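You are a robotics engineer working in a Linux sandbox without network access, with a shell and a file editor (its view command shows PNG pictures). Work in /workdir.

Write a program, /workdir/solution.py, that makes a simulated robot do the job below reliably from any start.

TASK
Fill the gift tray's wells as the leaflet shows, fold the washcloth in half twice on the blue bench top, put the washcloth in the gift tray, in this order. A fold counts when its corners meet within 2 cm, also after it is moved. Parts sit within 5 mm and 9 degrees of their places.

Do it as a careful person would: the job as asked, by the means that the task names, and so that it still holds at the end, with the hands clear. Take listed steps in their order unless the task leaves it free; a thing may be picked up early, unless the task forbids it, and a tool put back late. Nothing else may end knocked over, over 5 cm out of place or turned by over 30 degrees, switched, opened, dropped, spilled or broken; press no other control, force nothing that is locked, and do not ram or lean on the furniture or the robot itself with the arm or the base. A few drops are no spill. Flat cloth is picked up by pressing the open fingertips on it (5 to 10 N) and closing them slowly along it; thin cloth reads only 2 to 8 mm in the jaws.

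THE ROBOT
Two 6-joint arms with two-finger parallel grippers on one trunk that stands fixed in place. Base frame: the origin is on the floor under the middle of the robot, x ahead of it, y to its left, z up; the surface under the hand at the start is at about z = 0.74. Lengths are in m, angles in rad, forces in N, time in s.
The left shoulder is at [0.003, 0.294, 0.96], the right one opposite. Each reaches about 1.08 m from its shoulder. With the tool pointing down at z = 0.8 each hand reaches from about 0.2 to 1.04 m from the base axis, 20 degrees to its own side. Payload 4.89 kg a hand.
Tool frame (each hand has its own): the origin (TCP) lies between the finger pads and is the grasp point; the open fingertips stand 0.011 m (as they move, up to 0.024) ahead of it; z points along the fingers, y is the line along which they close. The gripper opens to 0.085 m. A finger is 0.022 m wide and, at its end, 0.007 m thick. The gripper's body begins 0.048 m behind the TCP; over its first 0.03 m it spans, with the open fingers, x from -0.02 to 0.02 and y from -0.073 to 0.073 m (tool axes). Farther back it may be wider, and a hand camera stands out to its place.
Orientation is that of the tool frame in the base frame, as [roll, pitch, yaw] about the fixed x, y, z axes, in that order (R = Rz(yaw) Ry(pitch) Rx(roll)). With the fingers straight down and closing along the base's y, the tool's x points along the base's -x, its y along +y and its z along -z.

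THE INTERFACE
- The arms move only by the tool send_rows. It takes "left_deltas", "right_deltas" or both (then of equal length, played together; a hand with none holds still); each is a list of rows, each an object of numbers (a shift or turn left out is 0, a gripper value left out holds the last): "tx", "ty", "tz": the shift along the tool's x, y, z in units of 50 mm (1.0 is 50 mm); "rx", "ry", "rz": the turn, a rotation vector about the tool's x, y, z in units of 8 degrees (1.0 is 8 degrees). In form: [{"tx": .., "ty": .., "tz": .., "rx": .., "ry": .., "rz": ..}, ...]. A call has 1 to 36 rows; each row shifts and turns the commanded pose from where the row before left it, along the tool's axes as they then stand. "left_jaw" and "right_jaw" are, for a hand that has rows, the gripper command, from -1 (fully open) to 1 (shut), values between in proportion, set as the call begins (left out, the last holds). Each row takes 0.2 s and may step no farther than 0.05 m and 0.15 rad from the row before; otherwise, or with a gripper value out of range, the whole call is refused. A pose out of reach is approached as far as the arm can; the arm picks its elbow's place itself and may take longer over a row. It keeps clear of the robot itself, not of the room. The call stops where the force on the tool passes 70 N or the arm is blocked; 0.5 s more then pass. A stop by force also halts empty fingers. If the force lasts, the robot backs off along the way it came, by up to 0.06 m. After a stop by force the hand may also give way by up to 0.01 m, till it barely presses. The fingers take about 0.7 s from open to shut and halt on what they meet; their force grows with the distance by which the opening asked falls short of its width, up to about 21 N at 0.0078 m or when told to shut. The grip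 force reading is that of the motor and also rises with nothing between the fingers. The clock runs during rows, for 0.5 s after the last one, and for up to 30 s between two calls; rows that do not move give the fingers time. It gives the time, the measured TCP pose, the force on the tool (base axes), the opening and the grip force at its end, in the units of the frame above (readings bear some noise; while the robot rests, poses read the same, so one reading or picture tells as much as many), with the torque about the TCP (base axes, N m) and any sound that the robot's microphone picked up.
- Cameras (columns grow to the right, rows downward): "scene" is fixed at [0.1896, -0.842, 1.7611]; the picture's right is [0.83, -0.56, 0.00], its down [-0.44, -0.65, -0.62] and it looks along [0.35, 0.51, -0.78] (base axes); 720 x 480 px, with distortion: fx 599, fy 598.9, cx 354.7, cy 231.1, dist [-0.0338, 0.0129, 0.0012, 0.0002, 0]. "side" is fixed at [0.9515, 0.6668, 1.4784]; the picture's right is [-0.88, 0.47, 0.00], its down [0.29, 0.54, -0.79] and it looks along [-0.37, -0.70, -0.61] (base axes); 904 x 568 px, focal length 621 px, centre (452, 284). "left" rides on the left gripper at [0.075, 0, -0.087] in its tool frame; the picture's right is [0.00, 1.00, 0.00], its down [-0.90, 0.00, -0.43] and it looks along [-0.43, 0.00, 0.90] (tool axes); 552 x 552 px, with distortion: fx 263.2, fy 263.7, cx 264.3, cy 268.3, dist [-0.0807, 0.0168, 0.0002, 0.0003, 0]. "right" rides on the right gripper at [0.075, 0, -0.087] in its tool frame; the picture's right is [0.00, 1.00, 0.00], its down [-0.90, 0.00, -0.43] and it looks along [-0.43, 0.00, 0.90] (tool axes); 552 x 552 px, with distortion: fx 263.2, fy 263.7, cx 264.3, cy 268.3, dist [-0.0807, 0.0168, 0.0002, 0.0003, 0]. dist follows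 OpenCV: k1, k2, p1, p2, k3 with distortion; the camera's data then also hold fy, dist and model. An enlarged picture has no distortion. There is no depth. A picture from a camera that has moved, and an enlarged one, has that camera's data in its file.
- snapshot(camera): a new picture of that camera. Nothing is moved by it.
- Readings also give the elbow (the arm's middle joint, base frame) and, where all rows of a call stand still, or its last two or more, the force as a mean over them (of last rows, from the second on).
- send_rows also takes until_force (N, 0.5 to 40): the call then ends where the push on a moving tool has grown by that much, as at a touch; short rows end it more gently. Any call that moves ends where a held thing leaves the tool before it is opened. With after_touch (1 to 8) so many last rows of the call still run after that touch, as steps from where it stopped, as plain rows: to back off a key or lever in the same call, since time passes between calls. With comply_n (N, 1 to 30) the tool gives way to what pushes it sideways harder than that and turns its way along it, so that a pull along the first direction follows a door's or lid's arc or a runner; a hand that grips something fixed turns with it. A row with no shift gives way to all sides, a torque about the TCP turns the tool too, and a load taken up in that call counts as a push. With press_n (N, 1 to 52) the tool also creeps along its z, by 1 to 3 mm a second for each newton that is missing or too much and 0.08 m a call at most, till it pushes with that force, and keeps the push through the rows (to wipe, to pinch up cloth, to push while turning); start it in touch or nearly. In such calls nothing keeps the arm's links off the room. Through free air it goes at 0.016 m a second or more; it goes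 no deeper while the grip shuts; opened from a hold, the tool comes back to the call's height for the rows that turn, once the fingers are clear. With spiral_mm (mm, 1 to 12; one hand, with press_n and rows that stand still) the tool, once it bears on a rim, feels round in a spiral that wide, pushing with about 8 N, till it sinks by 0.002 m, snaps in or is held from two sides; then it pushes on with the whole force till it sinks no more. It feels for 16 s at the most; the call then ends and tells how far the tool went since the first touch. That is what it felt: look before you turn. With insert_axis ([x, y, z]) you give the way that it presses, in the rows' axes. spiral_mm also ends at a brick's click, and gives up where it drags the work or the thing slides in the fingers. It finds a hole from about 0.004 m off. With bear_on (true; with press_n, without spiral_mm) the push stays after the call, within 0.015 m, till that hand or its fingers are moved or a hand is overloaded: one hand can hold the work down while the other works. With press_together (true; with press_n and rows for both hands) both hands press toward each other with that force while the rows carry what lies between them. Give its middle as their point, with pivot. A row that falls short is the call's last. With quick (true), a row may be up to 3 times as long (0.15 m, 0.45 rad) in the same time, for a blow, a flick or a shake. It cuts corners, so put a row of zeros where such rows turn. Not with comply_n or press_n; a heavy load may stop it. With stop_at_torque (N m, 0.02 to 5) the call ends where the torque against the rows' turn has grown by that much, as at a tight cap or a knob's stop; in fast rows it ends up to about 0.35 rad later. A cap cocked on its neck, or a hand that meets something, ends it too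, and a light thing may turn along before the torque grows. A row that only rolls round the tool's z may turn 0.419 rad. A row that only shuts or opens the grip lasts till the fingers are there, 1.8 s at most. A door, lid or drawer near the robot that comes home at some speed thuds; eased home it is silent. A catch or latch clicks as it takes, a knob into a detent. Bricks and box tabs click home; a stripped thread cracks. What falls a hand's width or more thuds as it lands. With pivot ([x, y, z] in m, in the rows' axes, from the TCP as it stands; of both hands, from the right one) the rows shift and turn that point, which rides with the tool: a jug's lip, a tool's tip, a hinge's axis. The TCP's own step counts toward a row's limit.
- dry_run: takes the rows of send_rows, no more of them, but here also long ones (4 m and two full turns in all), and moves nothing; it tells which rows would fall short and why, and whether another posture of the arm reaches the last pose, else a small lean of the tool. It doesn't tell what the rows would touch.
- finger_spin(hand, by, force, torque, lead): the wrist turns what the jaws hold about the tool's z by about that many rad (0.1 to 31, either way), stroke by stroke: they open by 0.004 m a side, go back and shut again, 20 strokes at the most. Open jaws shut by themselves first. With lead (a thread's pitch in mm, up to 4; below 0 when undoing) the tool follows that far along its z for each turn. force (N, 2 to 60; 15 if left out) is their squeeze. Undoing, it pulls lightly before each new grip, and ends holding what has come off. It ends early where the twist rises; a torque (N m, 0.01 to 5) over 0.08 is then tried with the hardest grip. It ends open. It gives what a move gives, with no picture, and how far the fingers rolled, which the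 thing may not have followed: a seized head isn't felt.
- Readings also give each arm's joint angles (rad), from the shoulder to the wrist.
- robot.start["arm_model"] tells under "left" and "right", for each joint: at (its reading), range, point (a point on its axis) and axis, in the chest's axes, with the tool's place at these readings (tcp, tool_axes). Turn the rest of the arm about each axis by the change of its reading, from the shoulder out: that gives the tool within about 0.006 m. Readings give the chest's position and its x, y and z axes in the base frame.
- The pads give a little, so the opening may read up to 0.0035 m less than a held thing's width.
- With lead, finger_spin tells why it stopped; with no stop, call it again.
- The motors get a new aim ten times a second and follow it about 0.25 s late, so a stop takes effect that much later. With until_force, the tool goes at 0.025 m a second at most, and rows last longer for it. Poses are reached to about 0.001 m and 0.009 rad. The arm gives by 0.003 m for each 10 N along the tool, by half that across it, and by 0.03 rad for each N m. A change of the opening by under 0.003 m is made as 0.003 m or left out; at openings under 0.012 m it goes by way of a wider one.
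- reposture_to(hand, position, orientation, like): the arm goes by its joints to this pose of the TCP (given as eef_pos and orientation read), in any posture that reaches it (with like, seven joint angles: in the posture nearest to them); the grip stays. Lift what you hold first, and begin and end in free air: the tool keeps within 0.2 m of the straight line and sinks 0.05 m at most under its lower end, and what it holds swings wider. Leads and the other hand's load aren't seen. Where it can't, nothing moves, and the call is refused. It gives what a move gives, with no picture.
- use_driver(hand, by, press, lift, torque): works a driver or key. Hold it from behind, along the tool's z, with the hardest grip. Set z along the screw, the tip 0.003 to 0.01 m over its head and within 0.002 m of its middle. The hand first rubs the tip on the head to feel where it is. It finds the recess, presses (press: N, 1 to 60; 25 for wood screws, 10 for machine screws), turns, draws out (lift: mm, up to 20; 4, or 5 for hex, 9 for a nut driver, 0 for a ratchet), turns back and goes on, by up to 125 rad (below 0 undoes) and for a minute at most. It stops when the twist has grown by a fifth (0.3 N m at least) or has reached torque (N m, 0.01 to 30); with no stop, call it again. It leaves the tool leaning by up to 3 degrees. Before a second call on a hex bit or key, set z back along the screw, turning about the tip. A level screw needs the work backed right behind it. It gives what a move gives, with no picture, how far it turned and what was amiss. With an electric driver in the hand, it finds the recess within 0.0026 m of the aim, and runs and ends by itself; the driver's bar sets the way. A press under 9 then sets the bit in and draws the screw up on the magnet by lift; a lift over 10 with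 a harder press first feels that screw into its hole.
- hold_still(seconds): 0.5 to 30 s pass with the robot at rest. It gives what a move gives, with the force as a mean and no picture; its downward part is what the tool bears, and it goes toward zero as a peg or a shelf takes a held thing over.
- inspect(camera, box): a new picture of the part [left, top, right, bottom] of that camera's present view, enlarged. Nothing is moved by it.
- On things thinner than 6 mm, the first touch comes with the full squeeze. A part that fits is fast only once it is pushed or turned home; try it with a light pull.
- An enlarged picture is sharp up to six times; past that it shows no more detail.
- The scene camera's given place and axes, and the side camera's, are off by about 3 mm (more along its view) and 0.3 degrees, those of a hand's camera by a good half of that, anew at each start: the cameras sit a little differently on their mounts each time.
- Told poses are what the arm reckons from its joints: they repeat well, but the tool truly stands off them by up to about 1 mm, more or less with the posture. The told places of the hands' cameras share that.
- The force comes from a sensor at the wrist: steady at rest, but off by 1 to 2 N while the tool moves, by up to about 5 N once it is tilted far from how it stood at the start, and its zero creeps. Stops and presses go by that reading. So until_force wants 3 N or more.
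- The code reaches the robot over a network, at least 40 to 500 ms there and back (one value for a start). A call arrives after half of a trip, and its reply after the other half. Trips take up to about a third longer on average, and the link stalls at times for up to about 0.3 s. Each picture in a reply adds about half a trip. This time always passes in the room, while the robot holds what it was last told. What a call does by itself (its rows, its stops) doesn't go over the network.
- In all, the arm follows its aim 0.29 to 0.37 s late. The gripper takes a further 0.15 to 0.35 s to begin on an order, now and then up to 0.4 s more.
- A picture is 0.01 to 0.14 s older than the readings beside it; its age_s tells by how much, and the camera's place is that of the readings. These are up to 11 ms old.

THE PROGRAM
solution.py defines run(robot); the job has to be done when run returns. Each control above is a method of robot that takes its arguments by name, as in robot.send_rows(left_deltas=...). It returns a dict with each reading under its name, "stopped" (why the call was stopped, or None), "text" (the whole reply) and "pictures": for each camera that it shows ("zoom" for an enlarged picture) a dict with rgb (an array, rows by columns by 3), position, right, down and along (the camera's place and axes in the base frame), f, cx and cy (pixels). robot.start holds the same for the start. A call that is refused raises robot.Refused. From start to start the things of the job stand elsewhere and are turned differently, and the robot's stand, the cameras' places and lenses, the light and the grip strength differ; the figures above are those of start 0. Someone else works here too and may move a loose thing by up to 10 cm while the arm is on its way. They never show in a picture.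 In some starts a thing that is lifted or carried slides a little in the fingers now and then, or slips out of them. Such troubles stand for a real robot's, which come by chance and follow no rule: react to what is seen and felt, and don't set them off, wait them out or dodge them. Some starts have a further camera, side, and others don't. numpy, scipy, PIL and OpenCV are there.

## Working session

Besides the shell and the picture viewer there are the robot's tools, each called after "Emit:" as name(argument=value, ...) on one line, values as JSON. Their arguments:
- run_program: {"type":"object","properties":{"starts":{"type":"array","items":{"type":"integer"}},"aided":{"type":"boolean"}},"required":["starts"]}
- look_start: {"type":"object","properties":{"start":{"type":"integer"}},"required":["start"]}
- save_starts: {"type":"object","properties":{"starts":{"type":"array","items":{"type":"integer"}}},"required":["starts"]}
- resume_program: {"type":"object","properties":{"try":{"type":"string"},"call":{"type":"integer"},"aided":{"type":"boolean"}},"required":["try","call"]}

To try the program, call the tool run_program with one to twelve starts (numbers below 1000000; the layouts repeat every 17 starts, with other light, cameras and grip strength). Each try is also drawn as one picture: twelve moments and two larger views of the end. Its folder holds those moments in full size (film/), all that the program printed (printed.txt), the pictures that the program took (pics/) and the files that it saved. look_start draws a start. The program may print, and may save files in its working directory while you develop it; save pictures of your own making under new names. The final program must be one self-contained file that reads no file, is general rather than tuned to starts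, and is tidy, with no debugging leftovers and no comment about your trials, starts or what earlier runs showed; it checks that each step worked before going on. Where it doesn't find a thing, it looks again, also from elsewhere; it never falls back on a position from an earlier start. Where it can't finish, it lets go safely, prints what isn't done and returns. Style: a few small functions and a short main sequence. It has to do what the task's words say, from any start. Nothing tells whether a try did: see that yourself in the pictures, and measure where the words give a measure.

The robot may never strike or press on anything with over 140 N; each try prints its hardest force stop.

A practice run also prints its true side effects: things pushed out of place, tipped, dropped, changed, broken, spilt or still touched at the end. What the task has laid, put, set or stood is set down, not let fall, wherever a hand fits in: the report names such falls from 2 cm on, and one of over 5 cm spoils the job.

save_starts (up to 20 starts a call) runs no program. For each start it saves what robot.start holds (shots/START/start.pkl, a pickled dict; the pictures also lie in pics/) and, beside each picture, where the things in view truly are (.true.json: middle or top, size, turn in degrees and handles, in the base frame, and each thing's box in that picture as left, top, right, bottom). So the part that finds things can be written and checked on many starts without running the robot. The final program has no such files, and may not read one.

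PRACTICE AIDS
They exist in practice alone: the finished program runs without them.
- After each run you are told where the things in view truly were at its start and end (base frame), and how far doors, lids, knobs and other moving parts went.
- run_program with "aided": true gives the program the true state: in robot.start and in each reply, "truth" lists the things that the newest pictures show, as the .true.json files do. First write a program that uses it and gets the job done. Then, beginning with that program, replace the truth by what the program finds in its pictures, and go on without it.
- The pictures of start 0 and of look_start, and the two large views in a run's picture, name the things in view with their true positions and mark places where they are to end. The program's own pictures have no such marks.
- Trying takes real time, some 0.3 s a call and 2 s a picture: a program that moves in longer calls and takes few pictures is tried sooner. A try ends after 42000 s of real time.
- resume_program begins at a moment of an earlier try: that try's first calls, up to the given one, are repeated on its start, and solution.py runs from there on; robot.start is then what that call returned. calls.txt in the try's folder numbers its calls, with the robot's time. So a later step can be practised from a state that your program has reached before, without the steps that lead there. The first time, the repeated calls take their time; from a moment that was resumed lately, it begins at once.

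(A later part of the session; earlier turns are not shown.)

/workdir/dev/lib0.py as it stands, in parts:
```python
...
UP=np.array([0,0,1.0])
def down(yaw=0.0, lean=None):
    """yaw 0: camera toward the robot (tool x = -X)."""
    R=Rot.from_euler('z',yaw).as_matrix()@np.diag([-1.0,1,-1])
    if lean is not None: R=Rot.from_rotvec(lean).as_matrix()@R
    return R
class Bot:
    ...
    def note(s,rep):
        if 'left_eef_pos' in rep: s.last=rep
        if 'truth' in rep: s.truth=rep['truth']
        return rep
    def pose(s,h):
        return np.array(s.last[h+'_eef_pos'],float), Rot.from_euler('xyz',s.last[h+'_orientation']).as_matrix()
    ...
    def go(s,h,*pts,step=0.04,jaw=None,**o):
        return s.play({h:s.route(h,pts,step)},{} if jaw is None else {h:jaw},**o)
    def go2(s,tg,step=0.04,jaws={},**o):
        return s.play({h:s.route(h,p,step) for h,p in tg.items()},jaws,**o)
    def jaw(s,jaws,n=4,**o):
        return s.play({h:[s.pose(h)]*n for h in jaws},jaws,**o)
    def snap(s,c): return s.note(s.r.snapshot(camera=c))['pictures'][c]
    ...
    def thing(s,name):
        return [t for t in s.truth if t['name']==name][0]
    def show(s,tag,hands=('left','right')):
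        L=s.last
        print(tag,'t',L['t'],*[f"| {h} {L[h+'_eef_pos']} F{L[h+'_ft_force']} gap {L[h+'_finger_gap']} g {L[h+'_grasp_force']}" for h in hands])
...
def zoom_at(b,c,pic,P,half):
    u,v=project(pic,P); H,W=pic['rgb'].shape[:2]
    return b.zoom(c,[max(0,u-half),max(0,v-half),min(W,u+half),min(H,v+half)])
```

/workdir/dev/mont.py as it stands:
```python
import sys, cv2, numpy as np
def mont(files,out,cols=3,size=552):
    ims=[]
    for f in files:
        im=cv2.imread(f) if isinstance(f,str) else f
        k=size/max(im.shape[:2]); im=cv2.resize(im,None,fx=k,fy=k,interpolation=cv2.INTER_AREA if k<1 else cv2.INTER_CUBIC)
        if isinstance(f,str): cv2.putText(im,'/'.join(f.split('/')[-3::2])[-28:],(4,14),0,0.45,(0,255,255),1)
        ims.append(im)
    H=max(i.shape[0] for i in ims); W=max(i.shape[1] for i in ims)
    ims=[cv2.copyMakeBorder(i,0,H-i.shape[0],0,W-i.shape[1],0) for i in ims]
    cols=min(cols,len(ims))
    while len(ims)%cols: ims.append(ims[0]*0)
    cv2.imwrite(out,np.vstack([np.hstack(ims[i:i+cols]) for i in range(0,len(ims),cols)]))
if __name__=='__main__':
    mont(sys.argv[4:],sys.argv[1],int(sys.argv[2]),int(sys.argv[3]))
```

View /workdir/dev/m.png

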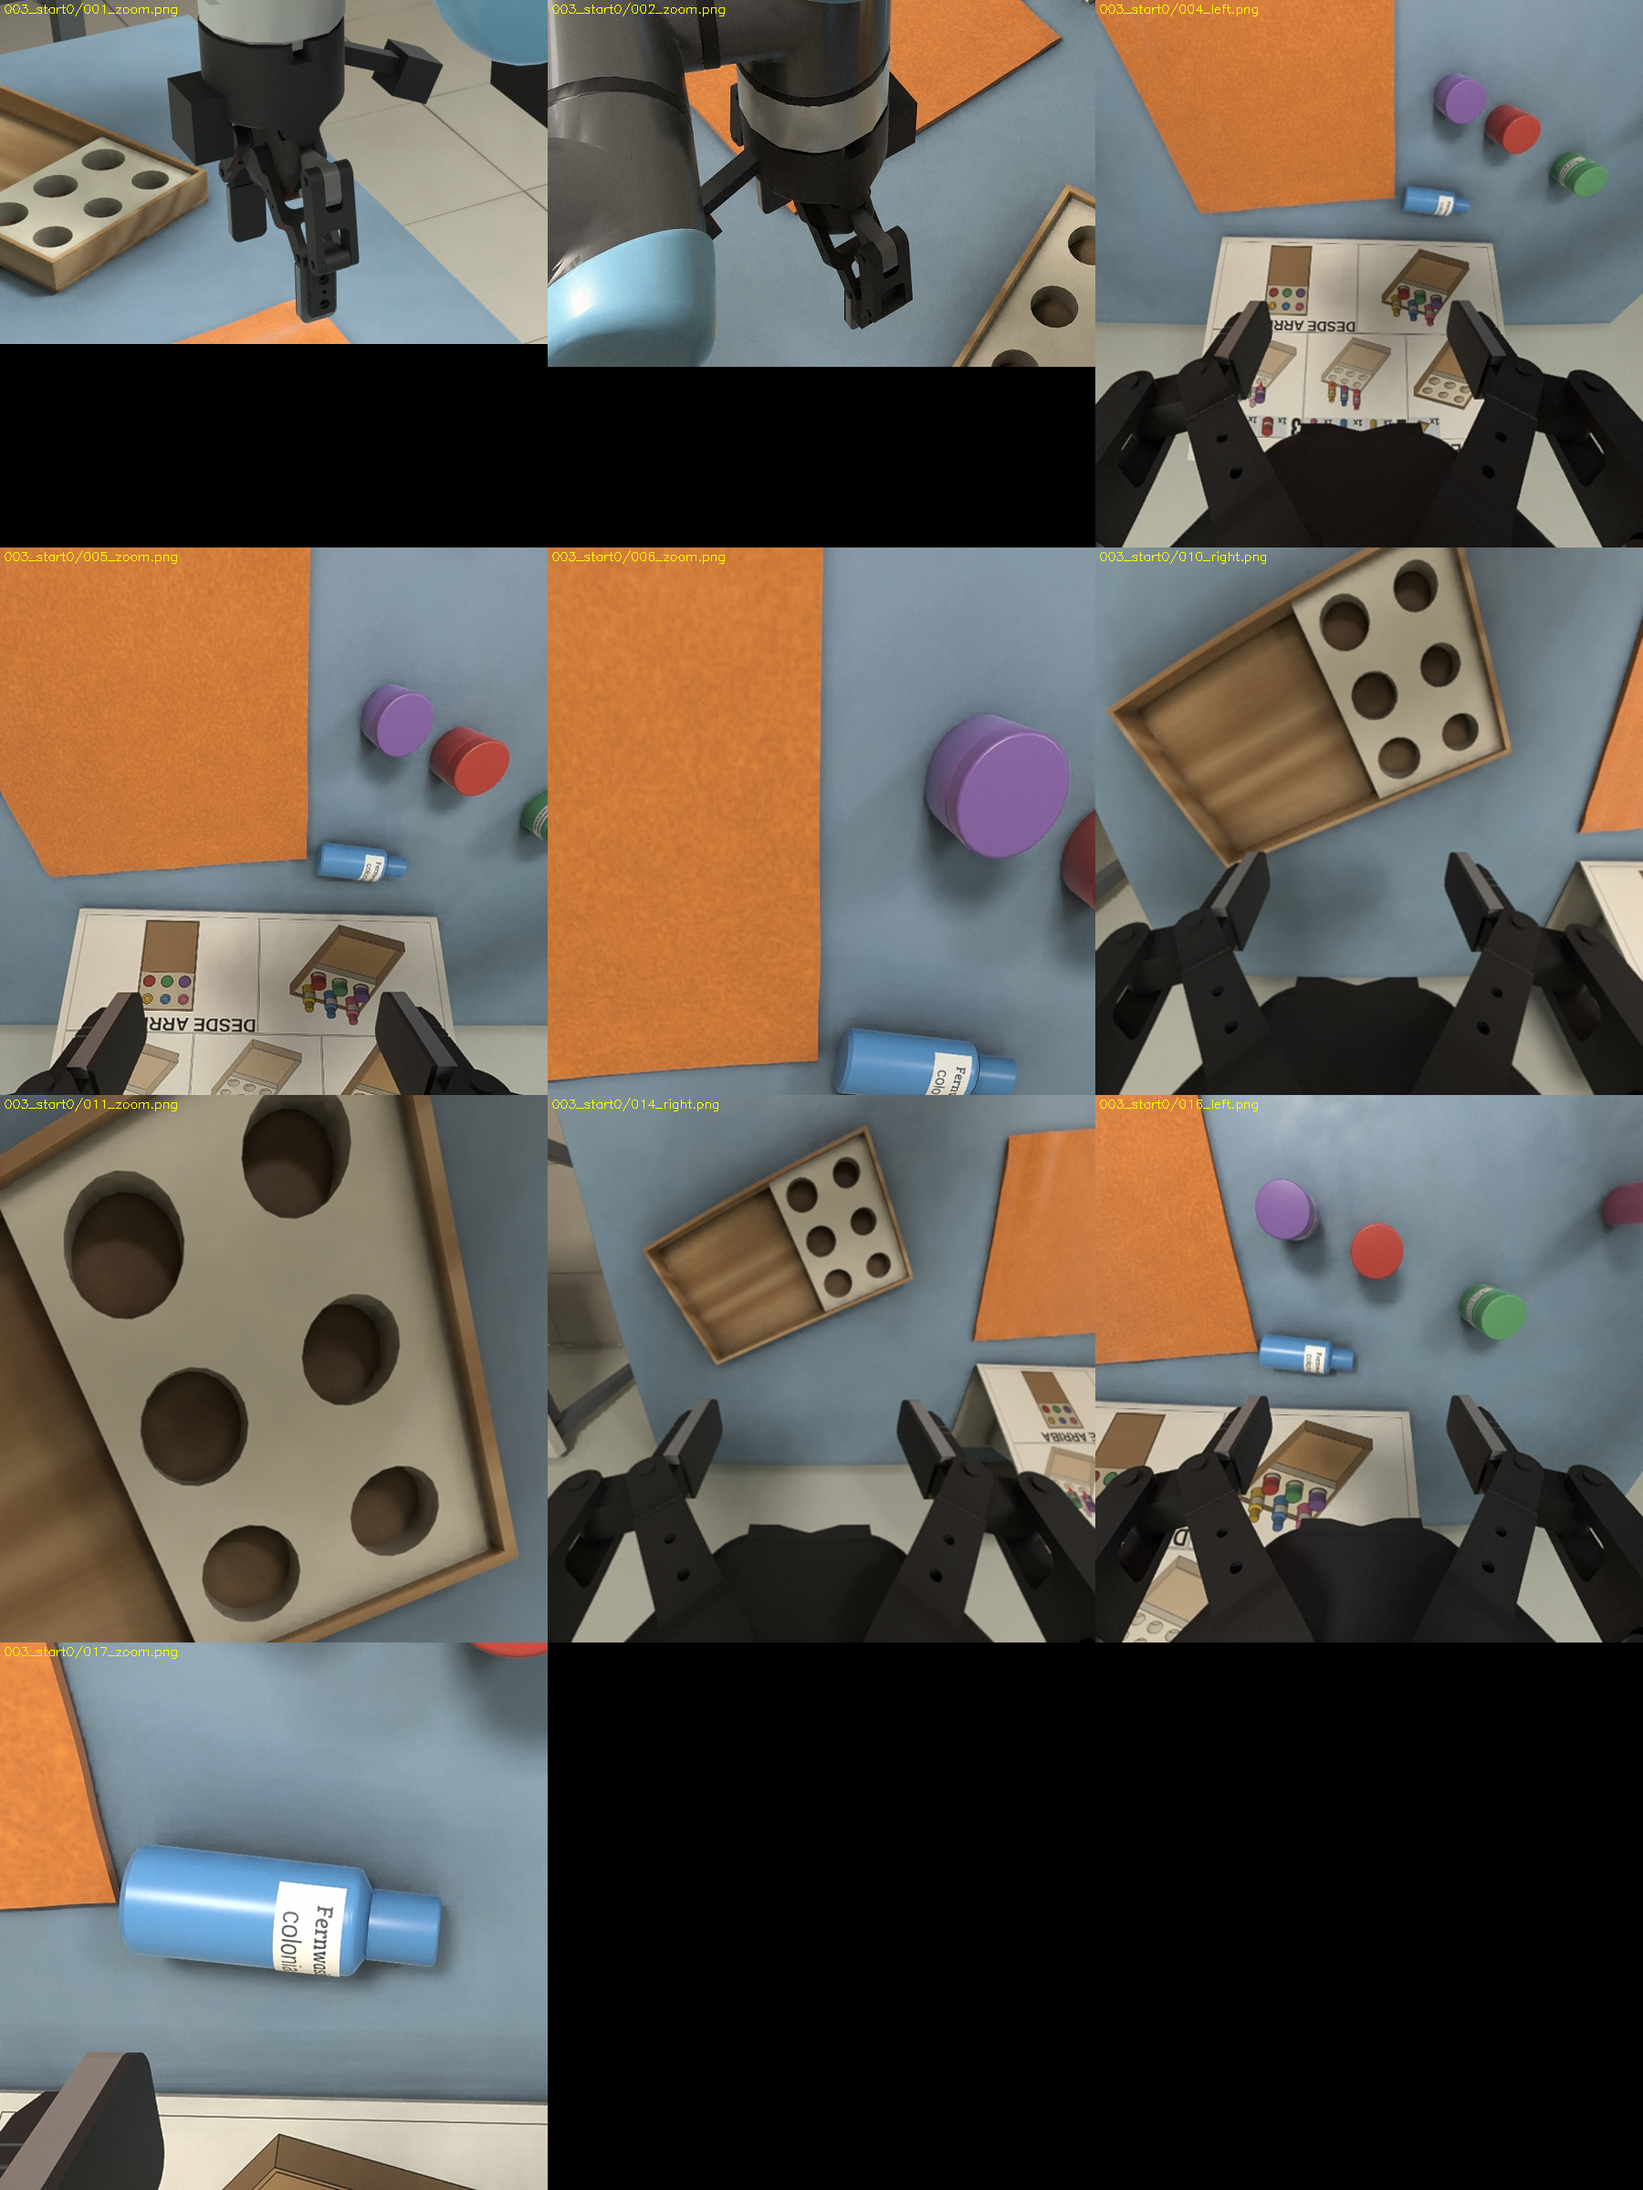

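```bash
cd /workdir; cat > dev/cl.py <<'E'
def cloth(b): return np.array(b.thing('washcloth')['own_corners'])
def pc(b,tag):
    b.note(b.r.hold_still(seconds=0.5))
    t=b.thing('washcloth'); print(tag,t['own_corners'],t['top_z'],t['lies_open'])
def view(b,P,half=90,cam='side'):
    return zoom_at(b,cam,b.r.start['pictures'][cam],P,half)
def unit(v): v=np.asarray(v,float); return v/np.linalg.norm(v)
E
cat > dev/e2.py <<'E'
def run(robot):
    b=Bot(robot); t0=time.time()
    C=cloth(b); print(C)
    # start 4: 0 near-right, 1 far-right, 2 far-left, 3 near-left
    nr,fr,fl,nl=C
    u=unit((fr+fl-nr-nl)*[1,1,0]); v=np.cross(UP,u); yaw=np.arctan2(u[1],u[0])
    R=down(yaw); G=0.04
    P={'left':nl+0.015*u-0.028*v,'right':nr+0.015*u+0.028*v}
    for h in P: P[h][2]=0.775
    b.go2({h:[(P[h]+0.12*UP,R),(P[h],R)] for h in P},jaws={h:G for h in P}); b.show('above')
    for h in P:
        r=b.go(h,(P[h]-0.02*UP,R),step=0.002,until_force=4); b.show('touch')
    r=b.jaw({h:G for h in P},n=5,press_n=7); b.show('press'); print(r['text'])
    view(b,P['left'],60)
    for g in (0.03,0.02,0.012,0.0):
        b.jaw({h:g for h in P},n=3,press_n=7); b.show('close')
    view(b,P['left'],60); pc(b,'pinched')
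    b.go2({h:[(b.pose(h)[0]+0.06*UP,R)] for h in P},step=0.01); b.show('lift'); pc(b,'lifted')
    view(b,C.mean(0),150); b.snap('left')
    print('real',time.time()-t0)
E
cat dev/lib0.py dev/cl.py dev/e2.py > solution.py
```

```text
(no output)
```

Emit:
run_program(starts=[4], aided=true)

```text
start 4: the program ran to its end; ended at 26 s after 15 calls; force stops 0; side effects: gf cloth is still touched; picture: runs/004_start4/film.png
truly, at the start (base frame, m): gift tray middle [0.747, -0.436, 0.756], turned -83.0 degrees; shampoo miniature middle [0.529, 0.3, 0.784], turned -137.0 degrees; cologne miniature middle [0.714, 0.325, 0.784], turned 45.0 degrees; lotion miniature middle [0.569, 0.429, 0.784], turned -84.0 degrees; bath salt jar middle [0.608, 0.309, 0.766], turned -20.0 degrees; face cream jar middle [0.708, 0.516, 0.766], turned -34.0 degrees; body scrub jar middle [0.579, 0.492, 0.766], turned -85.0 degrees; washcloth middle [0.697, 0.028, 0.743], its own corners [[0.564, 0.171, 0.743], [0.554, -0.104, 0.743], [0.832, -0.116, 0.743], [0.843, 0.162, 0.744]], 100% lying open; blue bench top top [0.83, 0.05, 0.74], turned 90.0 degrees; gift tray top [0.685, -0.443, 0.745], turned -83.0 degrees
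truly, at the end (base frame, m): gift tray middle [0.747, -0.436, 0.756], turned -83.0 degrees; shampoo miniature middle [0.529, 0.3, 0.784], turned -137.0 degrees; cologne miniature middle [0.714, 0.325, 0.784], turned 45.0 degrees; lotion miniature middle [0.569, 0.429, 0.784], turned -84.0 degrees; bath salt jar middle [0.608, 0.309, 0.766], turned -20.0 degrees; face cream jar middle [0.708, 0.516, 0.766], turned -34.0 degrees; body scrub jar middle [0.579, 0.492, 0.766], turned -85.0 degrees; washcloth middle [0.699, 0.041, 0.759], its own corners [[0.593, 0.169, 0.784], [0.556, -0.088, 0.743], [0.832, -0.099, 0.743], [0.813, 0.162, 0.783]], 91% lying open; blue bench top top [0.83, 0.05, 0.74], turned 90.0 degrees; gift tray top [0.685, -0.443, 0.745], turned -83.0 degrees; leaflet middle [1.012, 0.084, 0.873], turned -100.0 degrees
62] F[-0.5, 0.1, 2.2] gap 0.04 g 0.2 | right [0.5915, 0.1551, 0.7755] F[0.1, 0.6, 0.4] gap 0.04 g 0.0
  stopped: stopped in row 8 (right hand): the force on the tool changed by as much as was asked; the commanded pose now lies on the row's line, as far along as the tool got
touch t 9.0 | left [0.8148, 0.1483, 0.7667] F[0.4, 0.1, 0.8] gap 0.04 g 0.5 | right [0.5914, 0.1553, 0.7664] F[-0.2, 0.3, 2.1] gap 0.04 g 0.5
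press t 10.9 | left [0.8152, 0.1484, 0.7654] F[-1.5, 0.5, 7.7] gap 0.0405 g 0.8 | right [0.5916, 0.1553, 0.7655] F[-1.1, -0.7, 7.6] gap 0.0405 g 0.3
t: 10.9
left_eef_pos: [0.8152, 0.1484, 0.7654]
left_orientation: [-3.141, 0.0, 1.531]
left_ft_force: [-1.5, 0.5, 7.7]
left_mean force: [-1.15, 0.49, 6.07]
left_wrist_torque: [0.05, 0.08, 0.01]
left_finger_gap: 0.0405
left_grasp_force: 0.8
left_joint angles: [0.178, 0.969, 0.0, 1.117, 2.086, 1.571, -1.433]
left_elbow: [0.4039, 0.351, 1.1999]
right_eef_pos: [0.5916, 0.1553, 0.7655]
right_orientation: [3.142, 0.0, 1.533]
right_ft_force: [-1.1, -0.7, 7.6]
right_mean force: [-0.64, -0.35, 5.7]
right_wrist_torque: [-0.1, -0.02, 0.01]
right_finger_gap: 0.0405
right_grasp_force: 0.3
right_joint angles: [0.653, 0.927, 0.0, 1.204, 2.129, 1.569, 2.262]
right_elbow: [0.3262, -0.2081, 1.215]
left joints allow a turn about the tool's z of: [1.571, -4.363]
right joints allow a turn about the tool's z of: [0.698, -5.236]
chest position: [-0.0004, -0.0001, 0.9599]
chest axes: [[1.0, 0.0, 0.0004], [0.0, 1.0, 0.0001], [-0.0004, -0.0001, 1.0]]
close t 13.2 | left [0.8146, 0.1481, 0.7669] F[-1.9, 0.2, 6.2] gap 0.0288 g 2.6 | right [0.5926, 0.1555, 0.7669] F[1.6, 0.5, 6.1] gap 0.0285 g 1.9
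close t 15.2 | left [0.8138, 0.1479, 0.7671] F[-4.3, 0.3, 6.4] gap 0.0195 g 3.5 | right [0.593, 0.1552, 0.7673] F[4.3, 1.3, 7.3] gap 0.0195 g 2.7
close t 17.1 | left [0.8119, 0.1476, 0.7675] F[-10.9, 0.9, 6.2] gap 0.0092 g 8.1 | right [0.5951, 0.1545, 0.7676] F[8.7, -0.7, 6.7] gap 0.0107 g 6.0
close t 19.2 | left [0.8107, 0.1476, 0.7673] F[-14.4, 0.7, 7.0] gap 0.0053 g 22.9 | right [0.5971, 0.1546, 0.7674] F[13.9, -0.8, 6.5] gap 0.0053 g 24.1
pinched [[0.586, 0.17, 0.741], [0.554, -0.103, 0.743], [0.832, -0.114, 0.743], [0.824, 0.161, 0.743]] 0.754 0.98
lift t 23.2 | left [0.8092, 0.1481, 0.8225] F[-14.9, 0.1, -1.1] gap 0.0053 g 22.2 | right [0.5978, 0.1542, 0.8234] F[15.1, -0.3, -0.5] gap 0.0047 g 22.9
lifted [[0.593, 0.169, 0.784], [0.556, -0.088, 0.743], [0.832, -0.099, 0.743], [0.813, 0.162, 0.783]] 0.809 0.91
real 81.05553770065308
```

```bash
cd /workdir; d=$(ls -d runs/* | tail -1); python3 dev/mont.py dev/m.png 2 700 $(ls $d/pics/*.png | grep -v 000_)
```

```text
(no output)
```

View /workdir/dev/m.png

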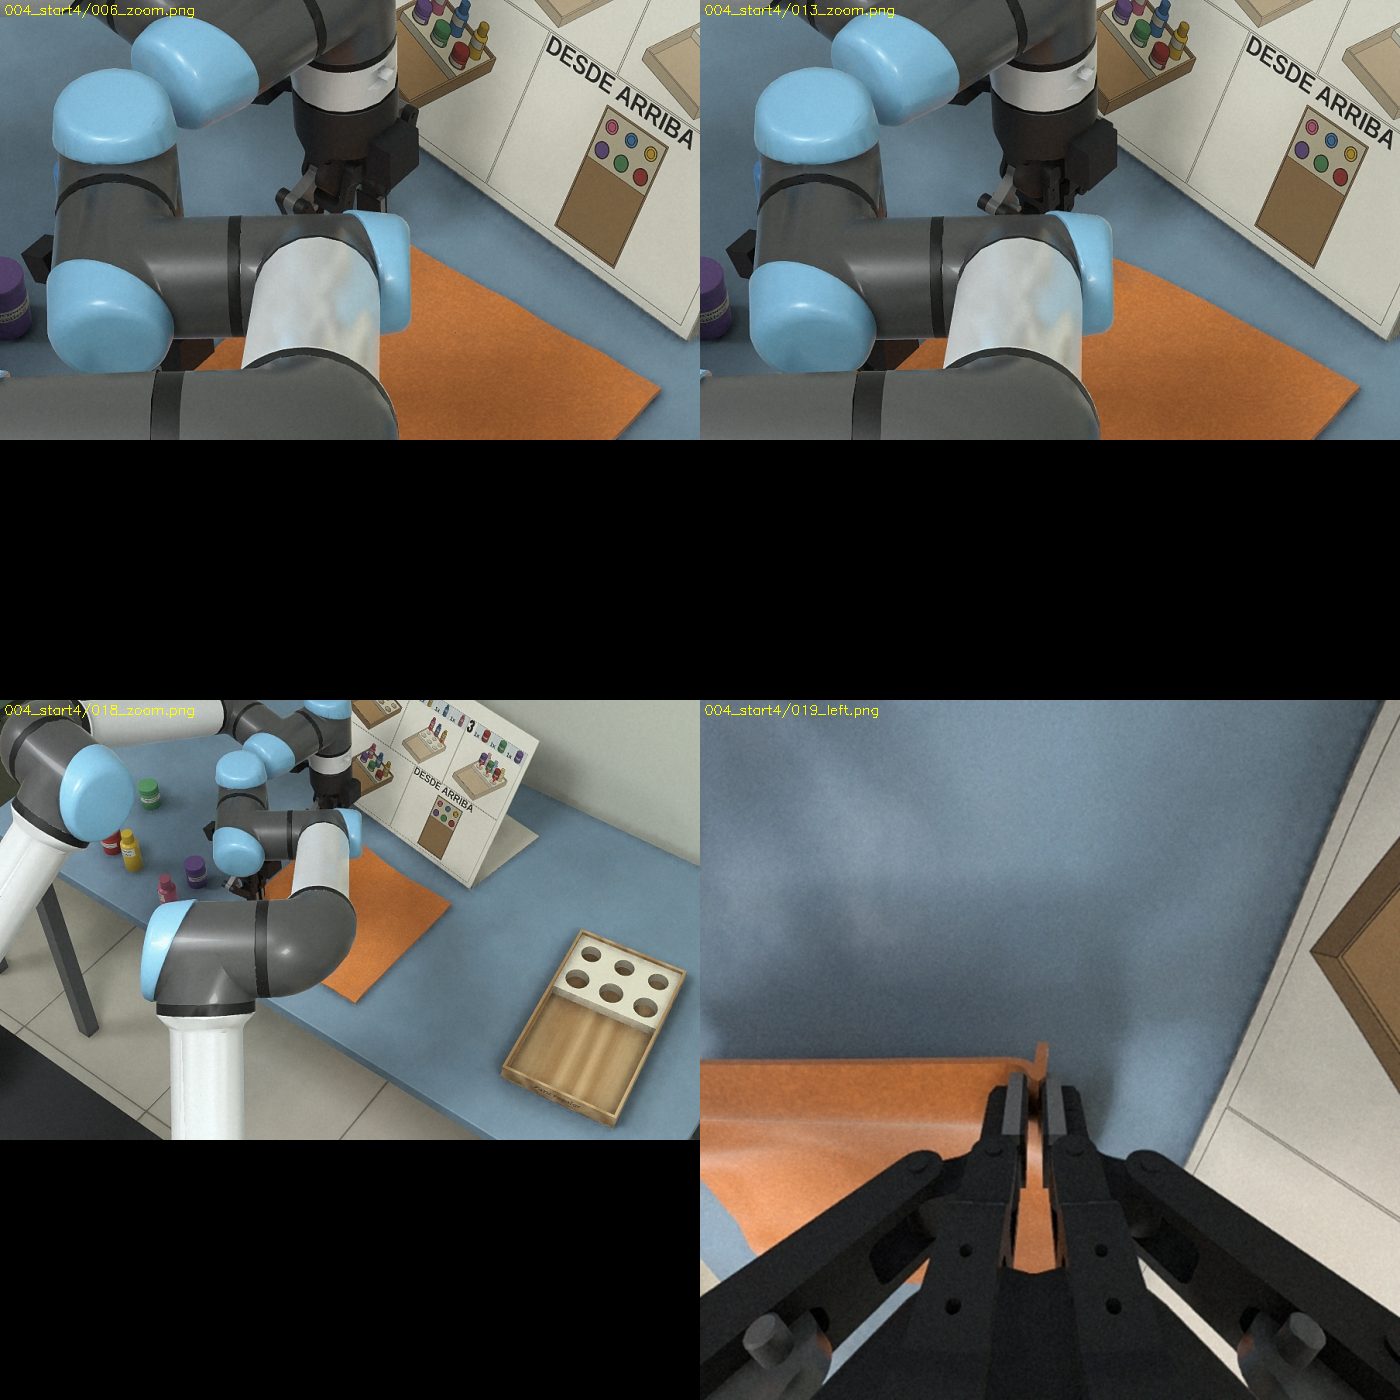

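```bash
cd /workdir; cat >> dev/cl.py <<'E'
def frame(C):
    """near-right, far-right, far-left, near-left order + axes"""
    c=C.mean(0); a=np.arctan2(C[:,1]-c[1],C[:,0]-c[0]); o=np.argsort(a)
    nr,fr,fl,nl=C[o]
    u=unit((fr+fl-nr-nl)*[1,1,0]); v=np.cross(UP,u)
    return o,u,v,np.arctan2(u[1],u[0])
def local(b,tag,c,u,v,o):
    b.note(b.r.hold_still(seconds=0.5))
    C=cloth(b)[o]; t=b.thing('washcloth')
    print(tag,' '.join('(%4.0f %4.0f %3.0f)'%((p-c)@u*1e3,(p-c)@v*1e3,(p[2]-.74)*1e3) for p in C),'top',t['top_z'],t['lies_open'])
def at(p,z): return np.array([p[0],p[1],z])
def pinch(b,P,R,G,force=7,zs=0.772,steps=(0.02,0.0)):
    b.go2({h:[(at(P[h],0.86),R[h]),(at(P[h],zs),R[h])] for h in P},jaws={h:G for h in P})
    b.jaw({h:G for h in P},n=7,press_n=force); b.show('press',P)
    for g in steps:
        b.jaw({h:g for h in P},n=4,press_n=force)
    b.show('close',P)
E
cat > dev/e3.py <<'E'
def run(robot):
    b=Bot(robot); t0=time.time()
    C=cloth(b); o,u,v,yaw=frame(C); nr,fr,fl,nl=C[o]; c=C.mean(0)
    R={'left':down(yaw-np.pi/2),'right':down(yaw+np.pi/2)}; G=0.03; d=0.022
    P={'left':fl-d*u-0.02*v,'right':fr-d*u+0.02*v}
    pinch(b,P,R,G)
    b.snap('left'); local(b,'pinched',c,u,v,o)
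    S={h:b.pose(h)[0]-0.024*UP for h in P}
    L=0.139-d
    def pose(h,s,z,lean):
        Q=Rot.from_rotvec(-v*lean).as_matrix()@R[h]
        tip=S[h]-u*s+UP*z
        return tip-0.024*Q[:,2],Q
    way=[(0.01,0.03,0),(0.05,0.07,0.1),(0.117,0.085,0.3)]
    b.go2({h:[pose(h,*w) for w in way] for h in P},step=0.012); b.show('mid'); local(b,'mid',c,u,v,o)
    b.snap('left'); view(b,c,110)
    way=[(0.18,0.06,0.5),(0.235,0.025,0.6)]
    b.go2({h:[pose(h,*w) for w in way] for h in P},step=0.012); b.show('end'); local(b,'end',c,u,v,o)
    b.snap('left'); view(b,c,110)
    b.jaw({h:0.03 for h in P}); local(b,'open',c,u,v,o); b.snap('left')
    b.go2({h:[pose(h,0.28,0.05,0.6),pose(h,0.28,0.15,0.3)] for h in P},step=0.015); local(b,'away',c,u,v,o)
    b.go2({'left':[([0.55,0.4,1.0],down(-1.57))],'right':[([0.55,-0.4,1.0],down(1.57))]})
    b.snap('left'); view(b,c,110); local(b,'final',c,u,v,o)
    print('real',time.time()-t0)
E
cat dev/lib0.py dev/cl.py dev/e3.py > solution.py
cat > dev/last.sh <<'E'
#!/bin/bash
cd /workdir; d=$(ls -d runs/* | tail -1); python3 dev/mont.py dev/m.png ${1:-4} ${2:-400} $(ls $d/pics/*.png | grep -v 000_)
E
chmod +x dev/last.sh
```

```text
(no output)
```

Emit:
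run_program(starts=[4], aided=true)

```text
start 4: the program ran to its end; ended at 42 s after 23 calls; force stops 0; side effects: none; picture: runs/005_start4/film.png
truly, at the start (base frame, m): gift tray middle [0.747, -0.436, 0.756], turned -83.0 degrees; shampoo miniature middle [0.529, 0.3, 0.784], turned -137.0 degrees; cologne miniature middle [0.714, 0.325, 0.784], turned 45.0 degrees; lotion miniature middle [0.569, 0.429, 0.784], turned -84.0 degrees; bath salt jar middle [0.608, 0.309, 0.766], turned -20.0 degrees; face cream jar middle [0.708, 0.516, 0.766], turned -34.0 degrees; body scrub jar middle [0.579, 0.492, 0.766], turned -85.0 degrees; washcloth middle [0.697, 0.028, 0.743], its own corners [[0.564, 0.171, 0.743], [0.554, -0.104, 0.743], [0.832, -0.116, 0.743], [0.843, 0.162, 0.744]], 100% lying open; blue bench top top [0.83, 0.05, 0.74], turned 90.0 degrees; gift tray top [0.685, -0.443, 0.745], turned -83.0 degrees
truly, at the end (base frame, m): gift tray middle [0.747, -0.436, 0.756], turned -83.0 degrees; shampoo miniature middle [0.529, 0.3, 0.784], turned -137.0 degrees; cologne miniature middle [0.714, 0.325, 0.784], turned 45.0 degrees; lotion miniature middle [0.569, 0.429, 0.784], turned -84.0 degrees; bath salt jar middle [0.608, 0.309, 0.766], turned -20.0 degrees; face cream jar middle [0.708, 0.516, 0.766], turned -34.0 degrees; body scrub jar middle [0.579, 0.492, 0.766], turned -85.0 degrees; washcloth middle [0.627, 0.032, 0.746], its own corners [[0.576, 0.173, 0.743], [0.568, -0.105, 0.743], [0.553, -0.104, 0.757], [0.549, 0.167, 0.744]], 53% lying open; blue bench top top [0.83, 0.05, 0.74], turned 90.0 degrees; gift tray top [0.685, -0.443, 0.745], turned -83.0 degrees
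press t 6.6 | left [0.8207, 0.1426, 0.7668] F[-1.9, 0.2, 6.9] gap 0.0305 g 0.4 | right [0.8112, -0.0951, 0.767] F[-1.0, -0.5, 7.9] gap 0.0307 g 0.4
close t 15.2 | left [0.8208, 0.1424, 0.7676] F[-0.6, -1.5, 7.2] gap 0.0035 g 11.4 | right [0.8112, -0.0948, 0.7675] F[0.2, 0.7, 7.2] gap 0.0035 g 13.9
pinched (-125 -137   3) ( 121 -139   2) ( 132  137   3) (-122  140   3) top 0.749 0.96
mid t 20.9 | left [0.6962, 0.1471, 0.849] F[0.1, -0.5, 0.2] gap 0.0032 g 9.8 | right [0.6871, -0.0914, 0.8493] F[0.4, 0.9, 0.4] gap 0.0032 g 12.1
mid (-125 -137   3) (   3 -140  85) (  16  138  82) (-122  140   3) top 0.83 0.59
end t 26.5 | left [0.5727, 0.1516, 0.7887] F[-0.6, 0.4, 0.6] gap 0.0032 g 9.7 | right [0.5628, -0.0853, 0.7881] F[0.1, 0.6, 0.5] gap 0.0032 g 11.4
end (-125 -138   3) (-112 -138  25) (-102  139  30) (-128  140   3) top 0.776 0.48
open (-125 -138   3) ( -99 -133  37) (-130  128  42) (-129  140   4) top 0.782 0.5
away (-125 -138   3) (-140 -138  17) (-154  133   4) (-128  140   3) top 0.757 0.53
final (-125 -138   3) (-140 -138  17) (-154  133   4) (-128  140   3) top 0.757 0.53
real 148.26768565177917
```

```bash
/workdir/dev/last.sh
```

```text
(no output)
```

View /workdir/dev/m.png

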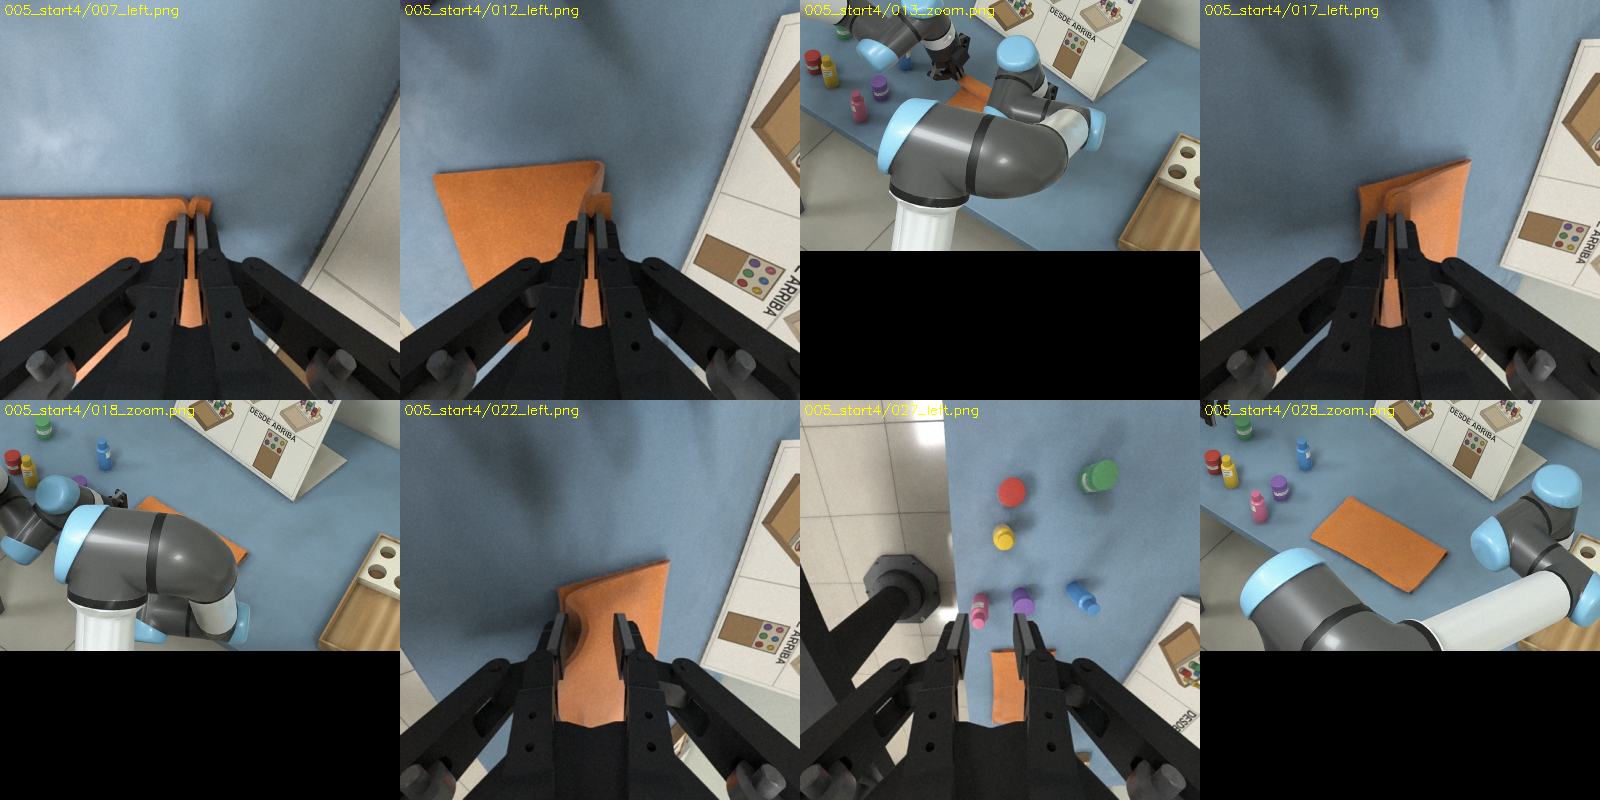

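```bash
cd /workdir; python3 - <<'E'
import cv2,sys
sys.path.insert(0,'dev'); from mont import mont
d='runs/005_start4/pics/'
a=[cv2.imread(d+f)[200:380,170:350] for f in ('007_left.png','012_left.png','017_left.png','022_left.png')]
a.append(cv2.imread(d+'028_zoom.png')[130:380,170:460])
mont(a,'dev/m.png',3,500)
E
```

```text
(no output)
```

View /workdir/dev/m.png

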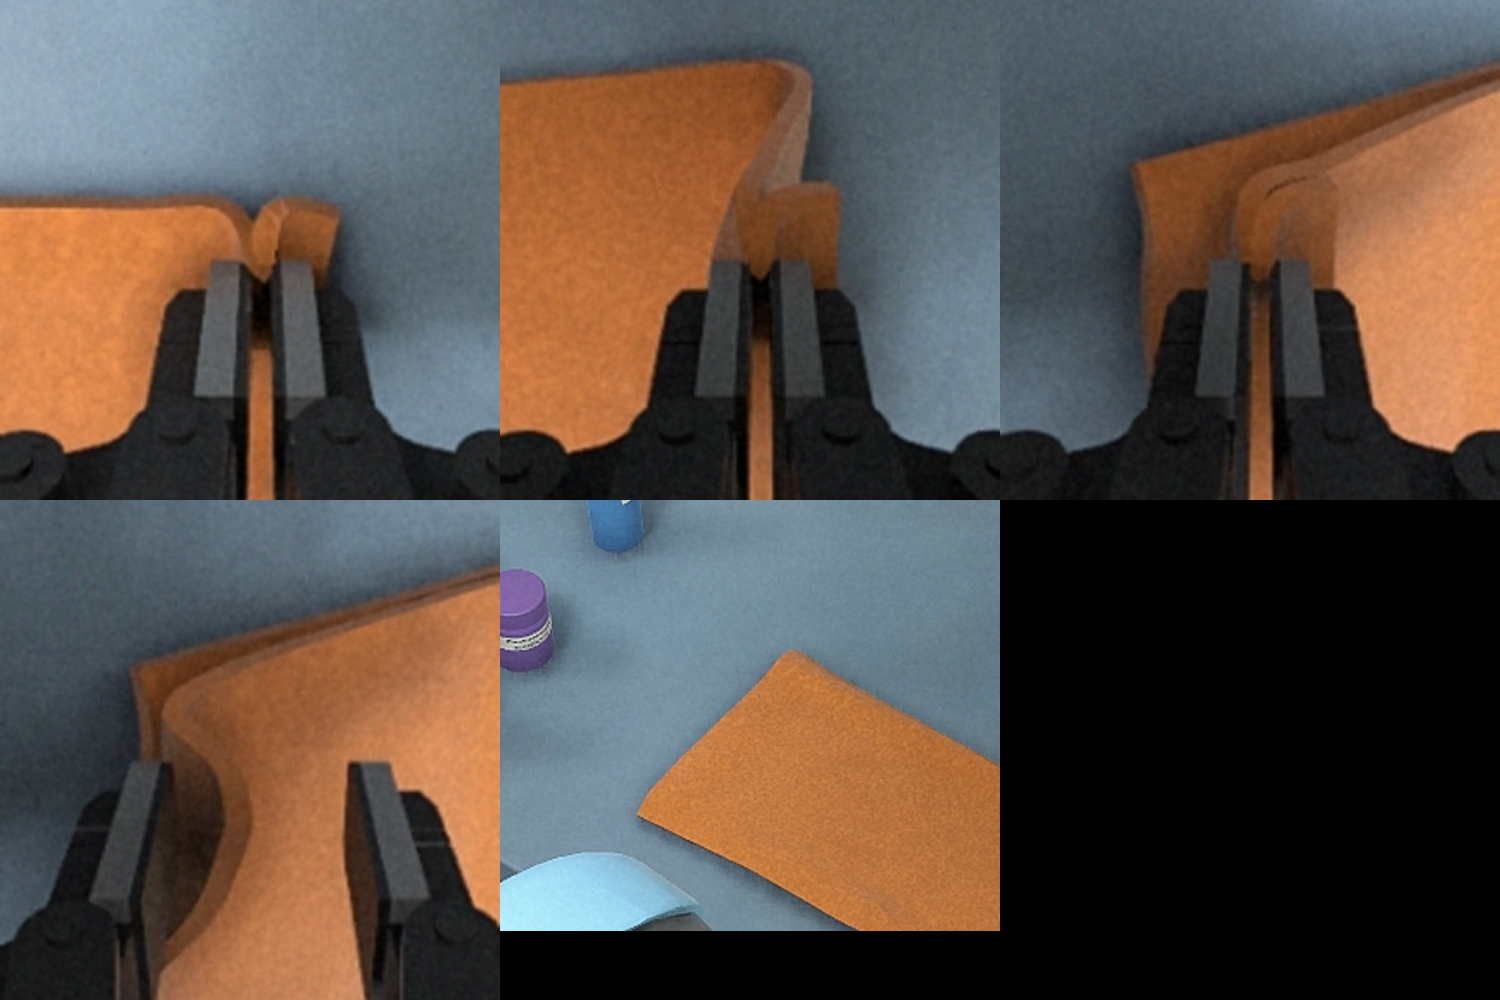

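```bash
cd /workdir; cat >> dev/cl.py <<'E'
def fold1(b):
    C=cloth(b); o,u,v,yaw=frame(C); nr,fr,fl,nl=C[o]; c=C.mean(0)
    R={'left':down(yaw-np.pi/2),'right':down(yaw+np.pi/2)}; G=0.03; d=0.022
    P={'left':fl-d*u-0.02*v,'right':fr-d*u+0.02*v}
    pinch(b,P,R,G,steps=(0.0,))
    local(b,'pinched',c,u,v,o)
    S={h:b.pose(h)[0]-0.024*UP for h in P}
    def pose(h,s,z,lean):
        Q=Rot.from_rotvec(-v*lean).as_matrix()@R[h]
        tip=S[h]-u*s+UP*z
        return tip-0.024*Q[:,2],Q
    way=[(0.01,0.03,0),(0.05,0.07,0.1),(0.11,0.085,0.3),(0.165,0.06,0.5),(0.205,0.02,0.6)]
    b.go2({h:[pose(h,*w) for w in way] for h in P},step=0.015); b.show('end'); local(b,'end',c,u,v,o)
    b.jaw({h:0.03 for h in P}); local(b,'open',c,u,v,o)
    b.go2({h:[pose(h,0.25,0.05,0.6),pose(h,0.25,0.15,0.3)] for h in P},step=0.025); local(b,'away',c,u,v,o)
    b.go2({'left':[([0.55,0.45,1.0],down(-1.57))],'right':[([0.6,-0.1,0.95],down(0))]})
    return c,u,v,o,yaw
def fold2(b,c,u,v,o,yaw,G=0.04,d=0.03,force=10,steps=(0.02,0.0)):
    h='right'
    nr,fr,fl,nl=cloth(b)[o]
    R=down(yaw)
    P=(nl+fl)/2+0.066*u-d*v
    pinch(b,{h:P},{h:R},G,force,zs=0.778,steps=steps)
    b.snap(h); local(b,'pinched2',c,u,v,o)
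    S=b.pose(h)[0]-0.024*UP
    def pose(s,z,lean):
        Q=Rot.from_rotvec(u*lean).as_matrix()@R
        tip=S-v*s+UP*z
        return tip-0.024*Q[:,2],Q
    E=0.278-2*d-G-0.005
    b.go(h,*[pose(*w) for w in [(0.01,0.03,0),(0.04,0.065,0.1),(E/2,0.08,0.3)]],step=0.015); b.show('mid',[h]); local(b,'mid',c,u,v,o); b.snap(h)
    b.go(h,*[pose(*w) for w in [(E-0.04,0.06,0.5),(E,0.025,0.6)]],step=0.015); b.show('end',[h]); local(b,'end',c,u,v,o); b.snap(h)
    b.jaw({h:G}); local(b,'open',c,u,v,o)
    b.go(h,pose(E+0.05,0.06,0.6),pose(E+0.05,0.15,0.3),step=0.025); local(b,'away',c,u,v,o)
    b.go(h,(at(c+0.0*u-0.07*v,0.88),R)); b.snap(h)
E
cat > dev/e4.py <<'E'
def run(robot):
    import os
    print(os.getcwd(), os.path.exists('/workdir/dev'), time.time())
    b=Bot(robot); t0=time.time()
    a=fold1(b)
    print(a)
    fold2(b,*a)
    print('real',time.time()-t0)
E
cat dev/lib0.py dev/cl.py dev/e4.py > solution.py
```

```text
(no output)
```

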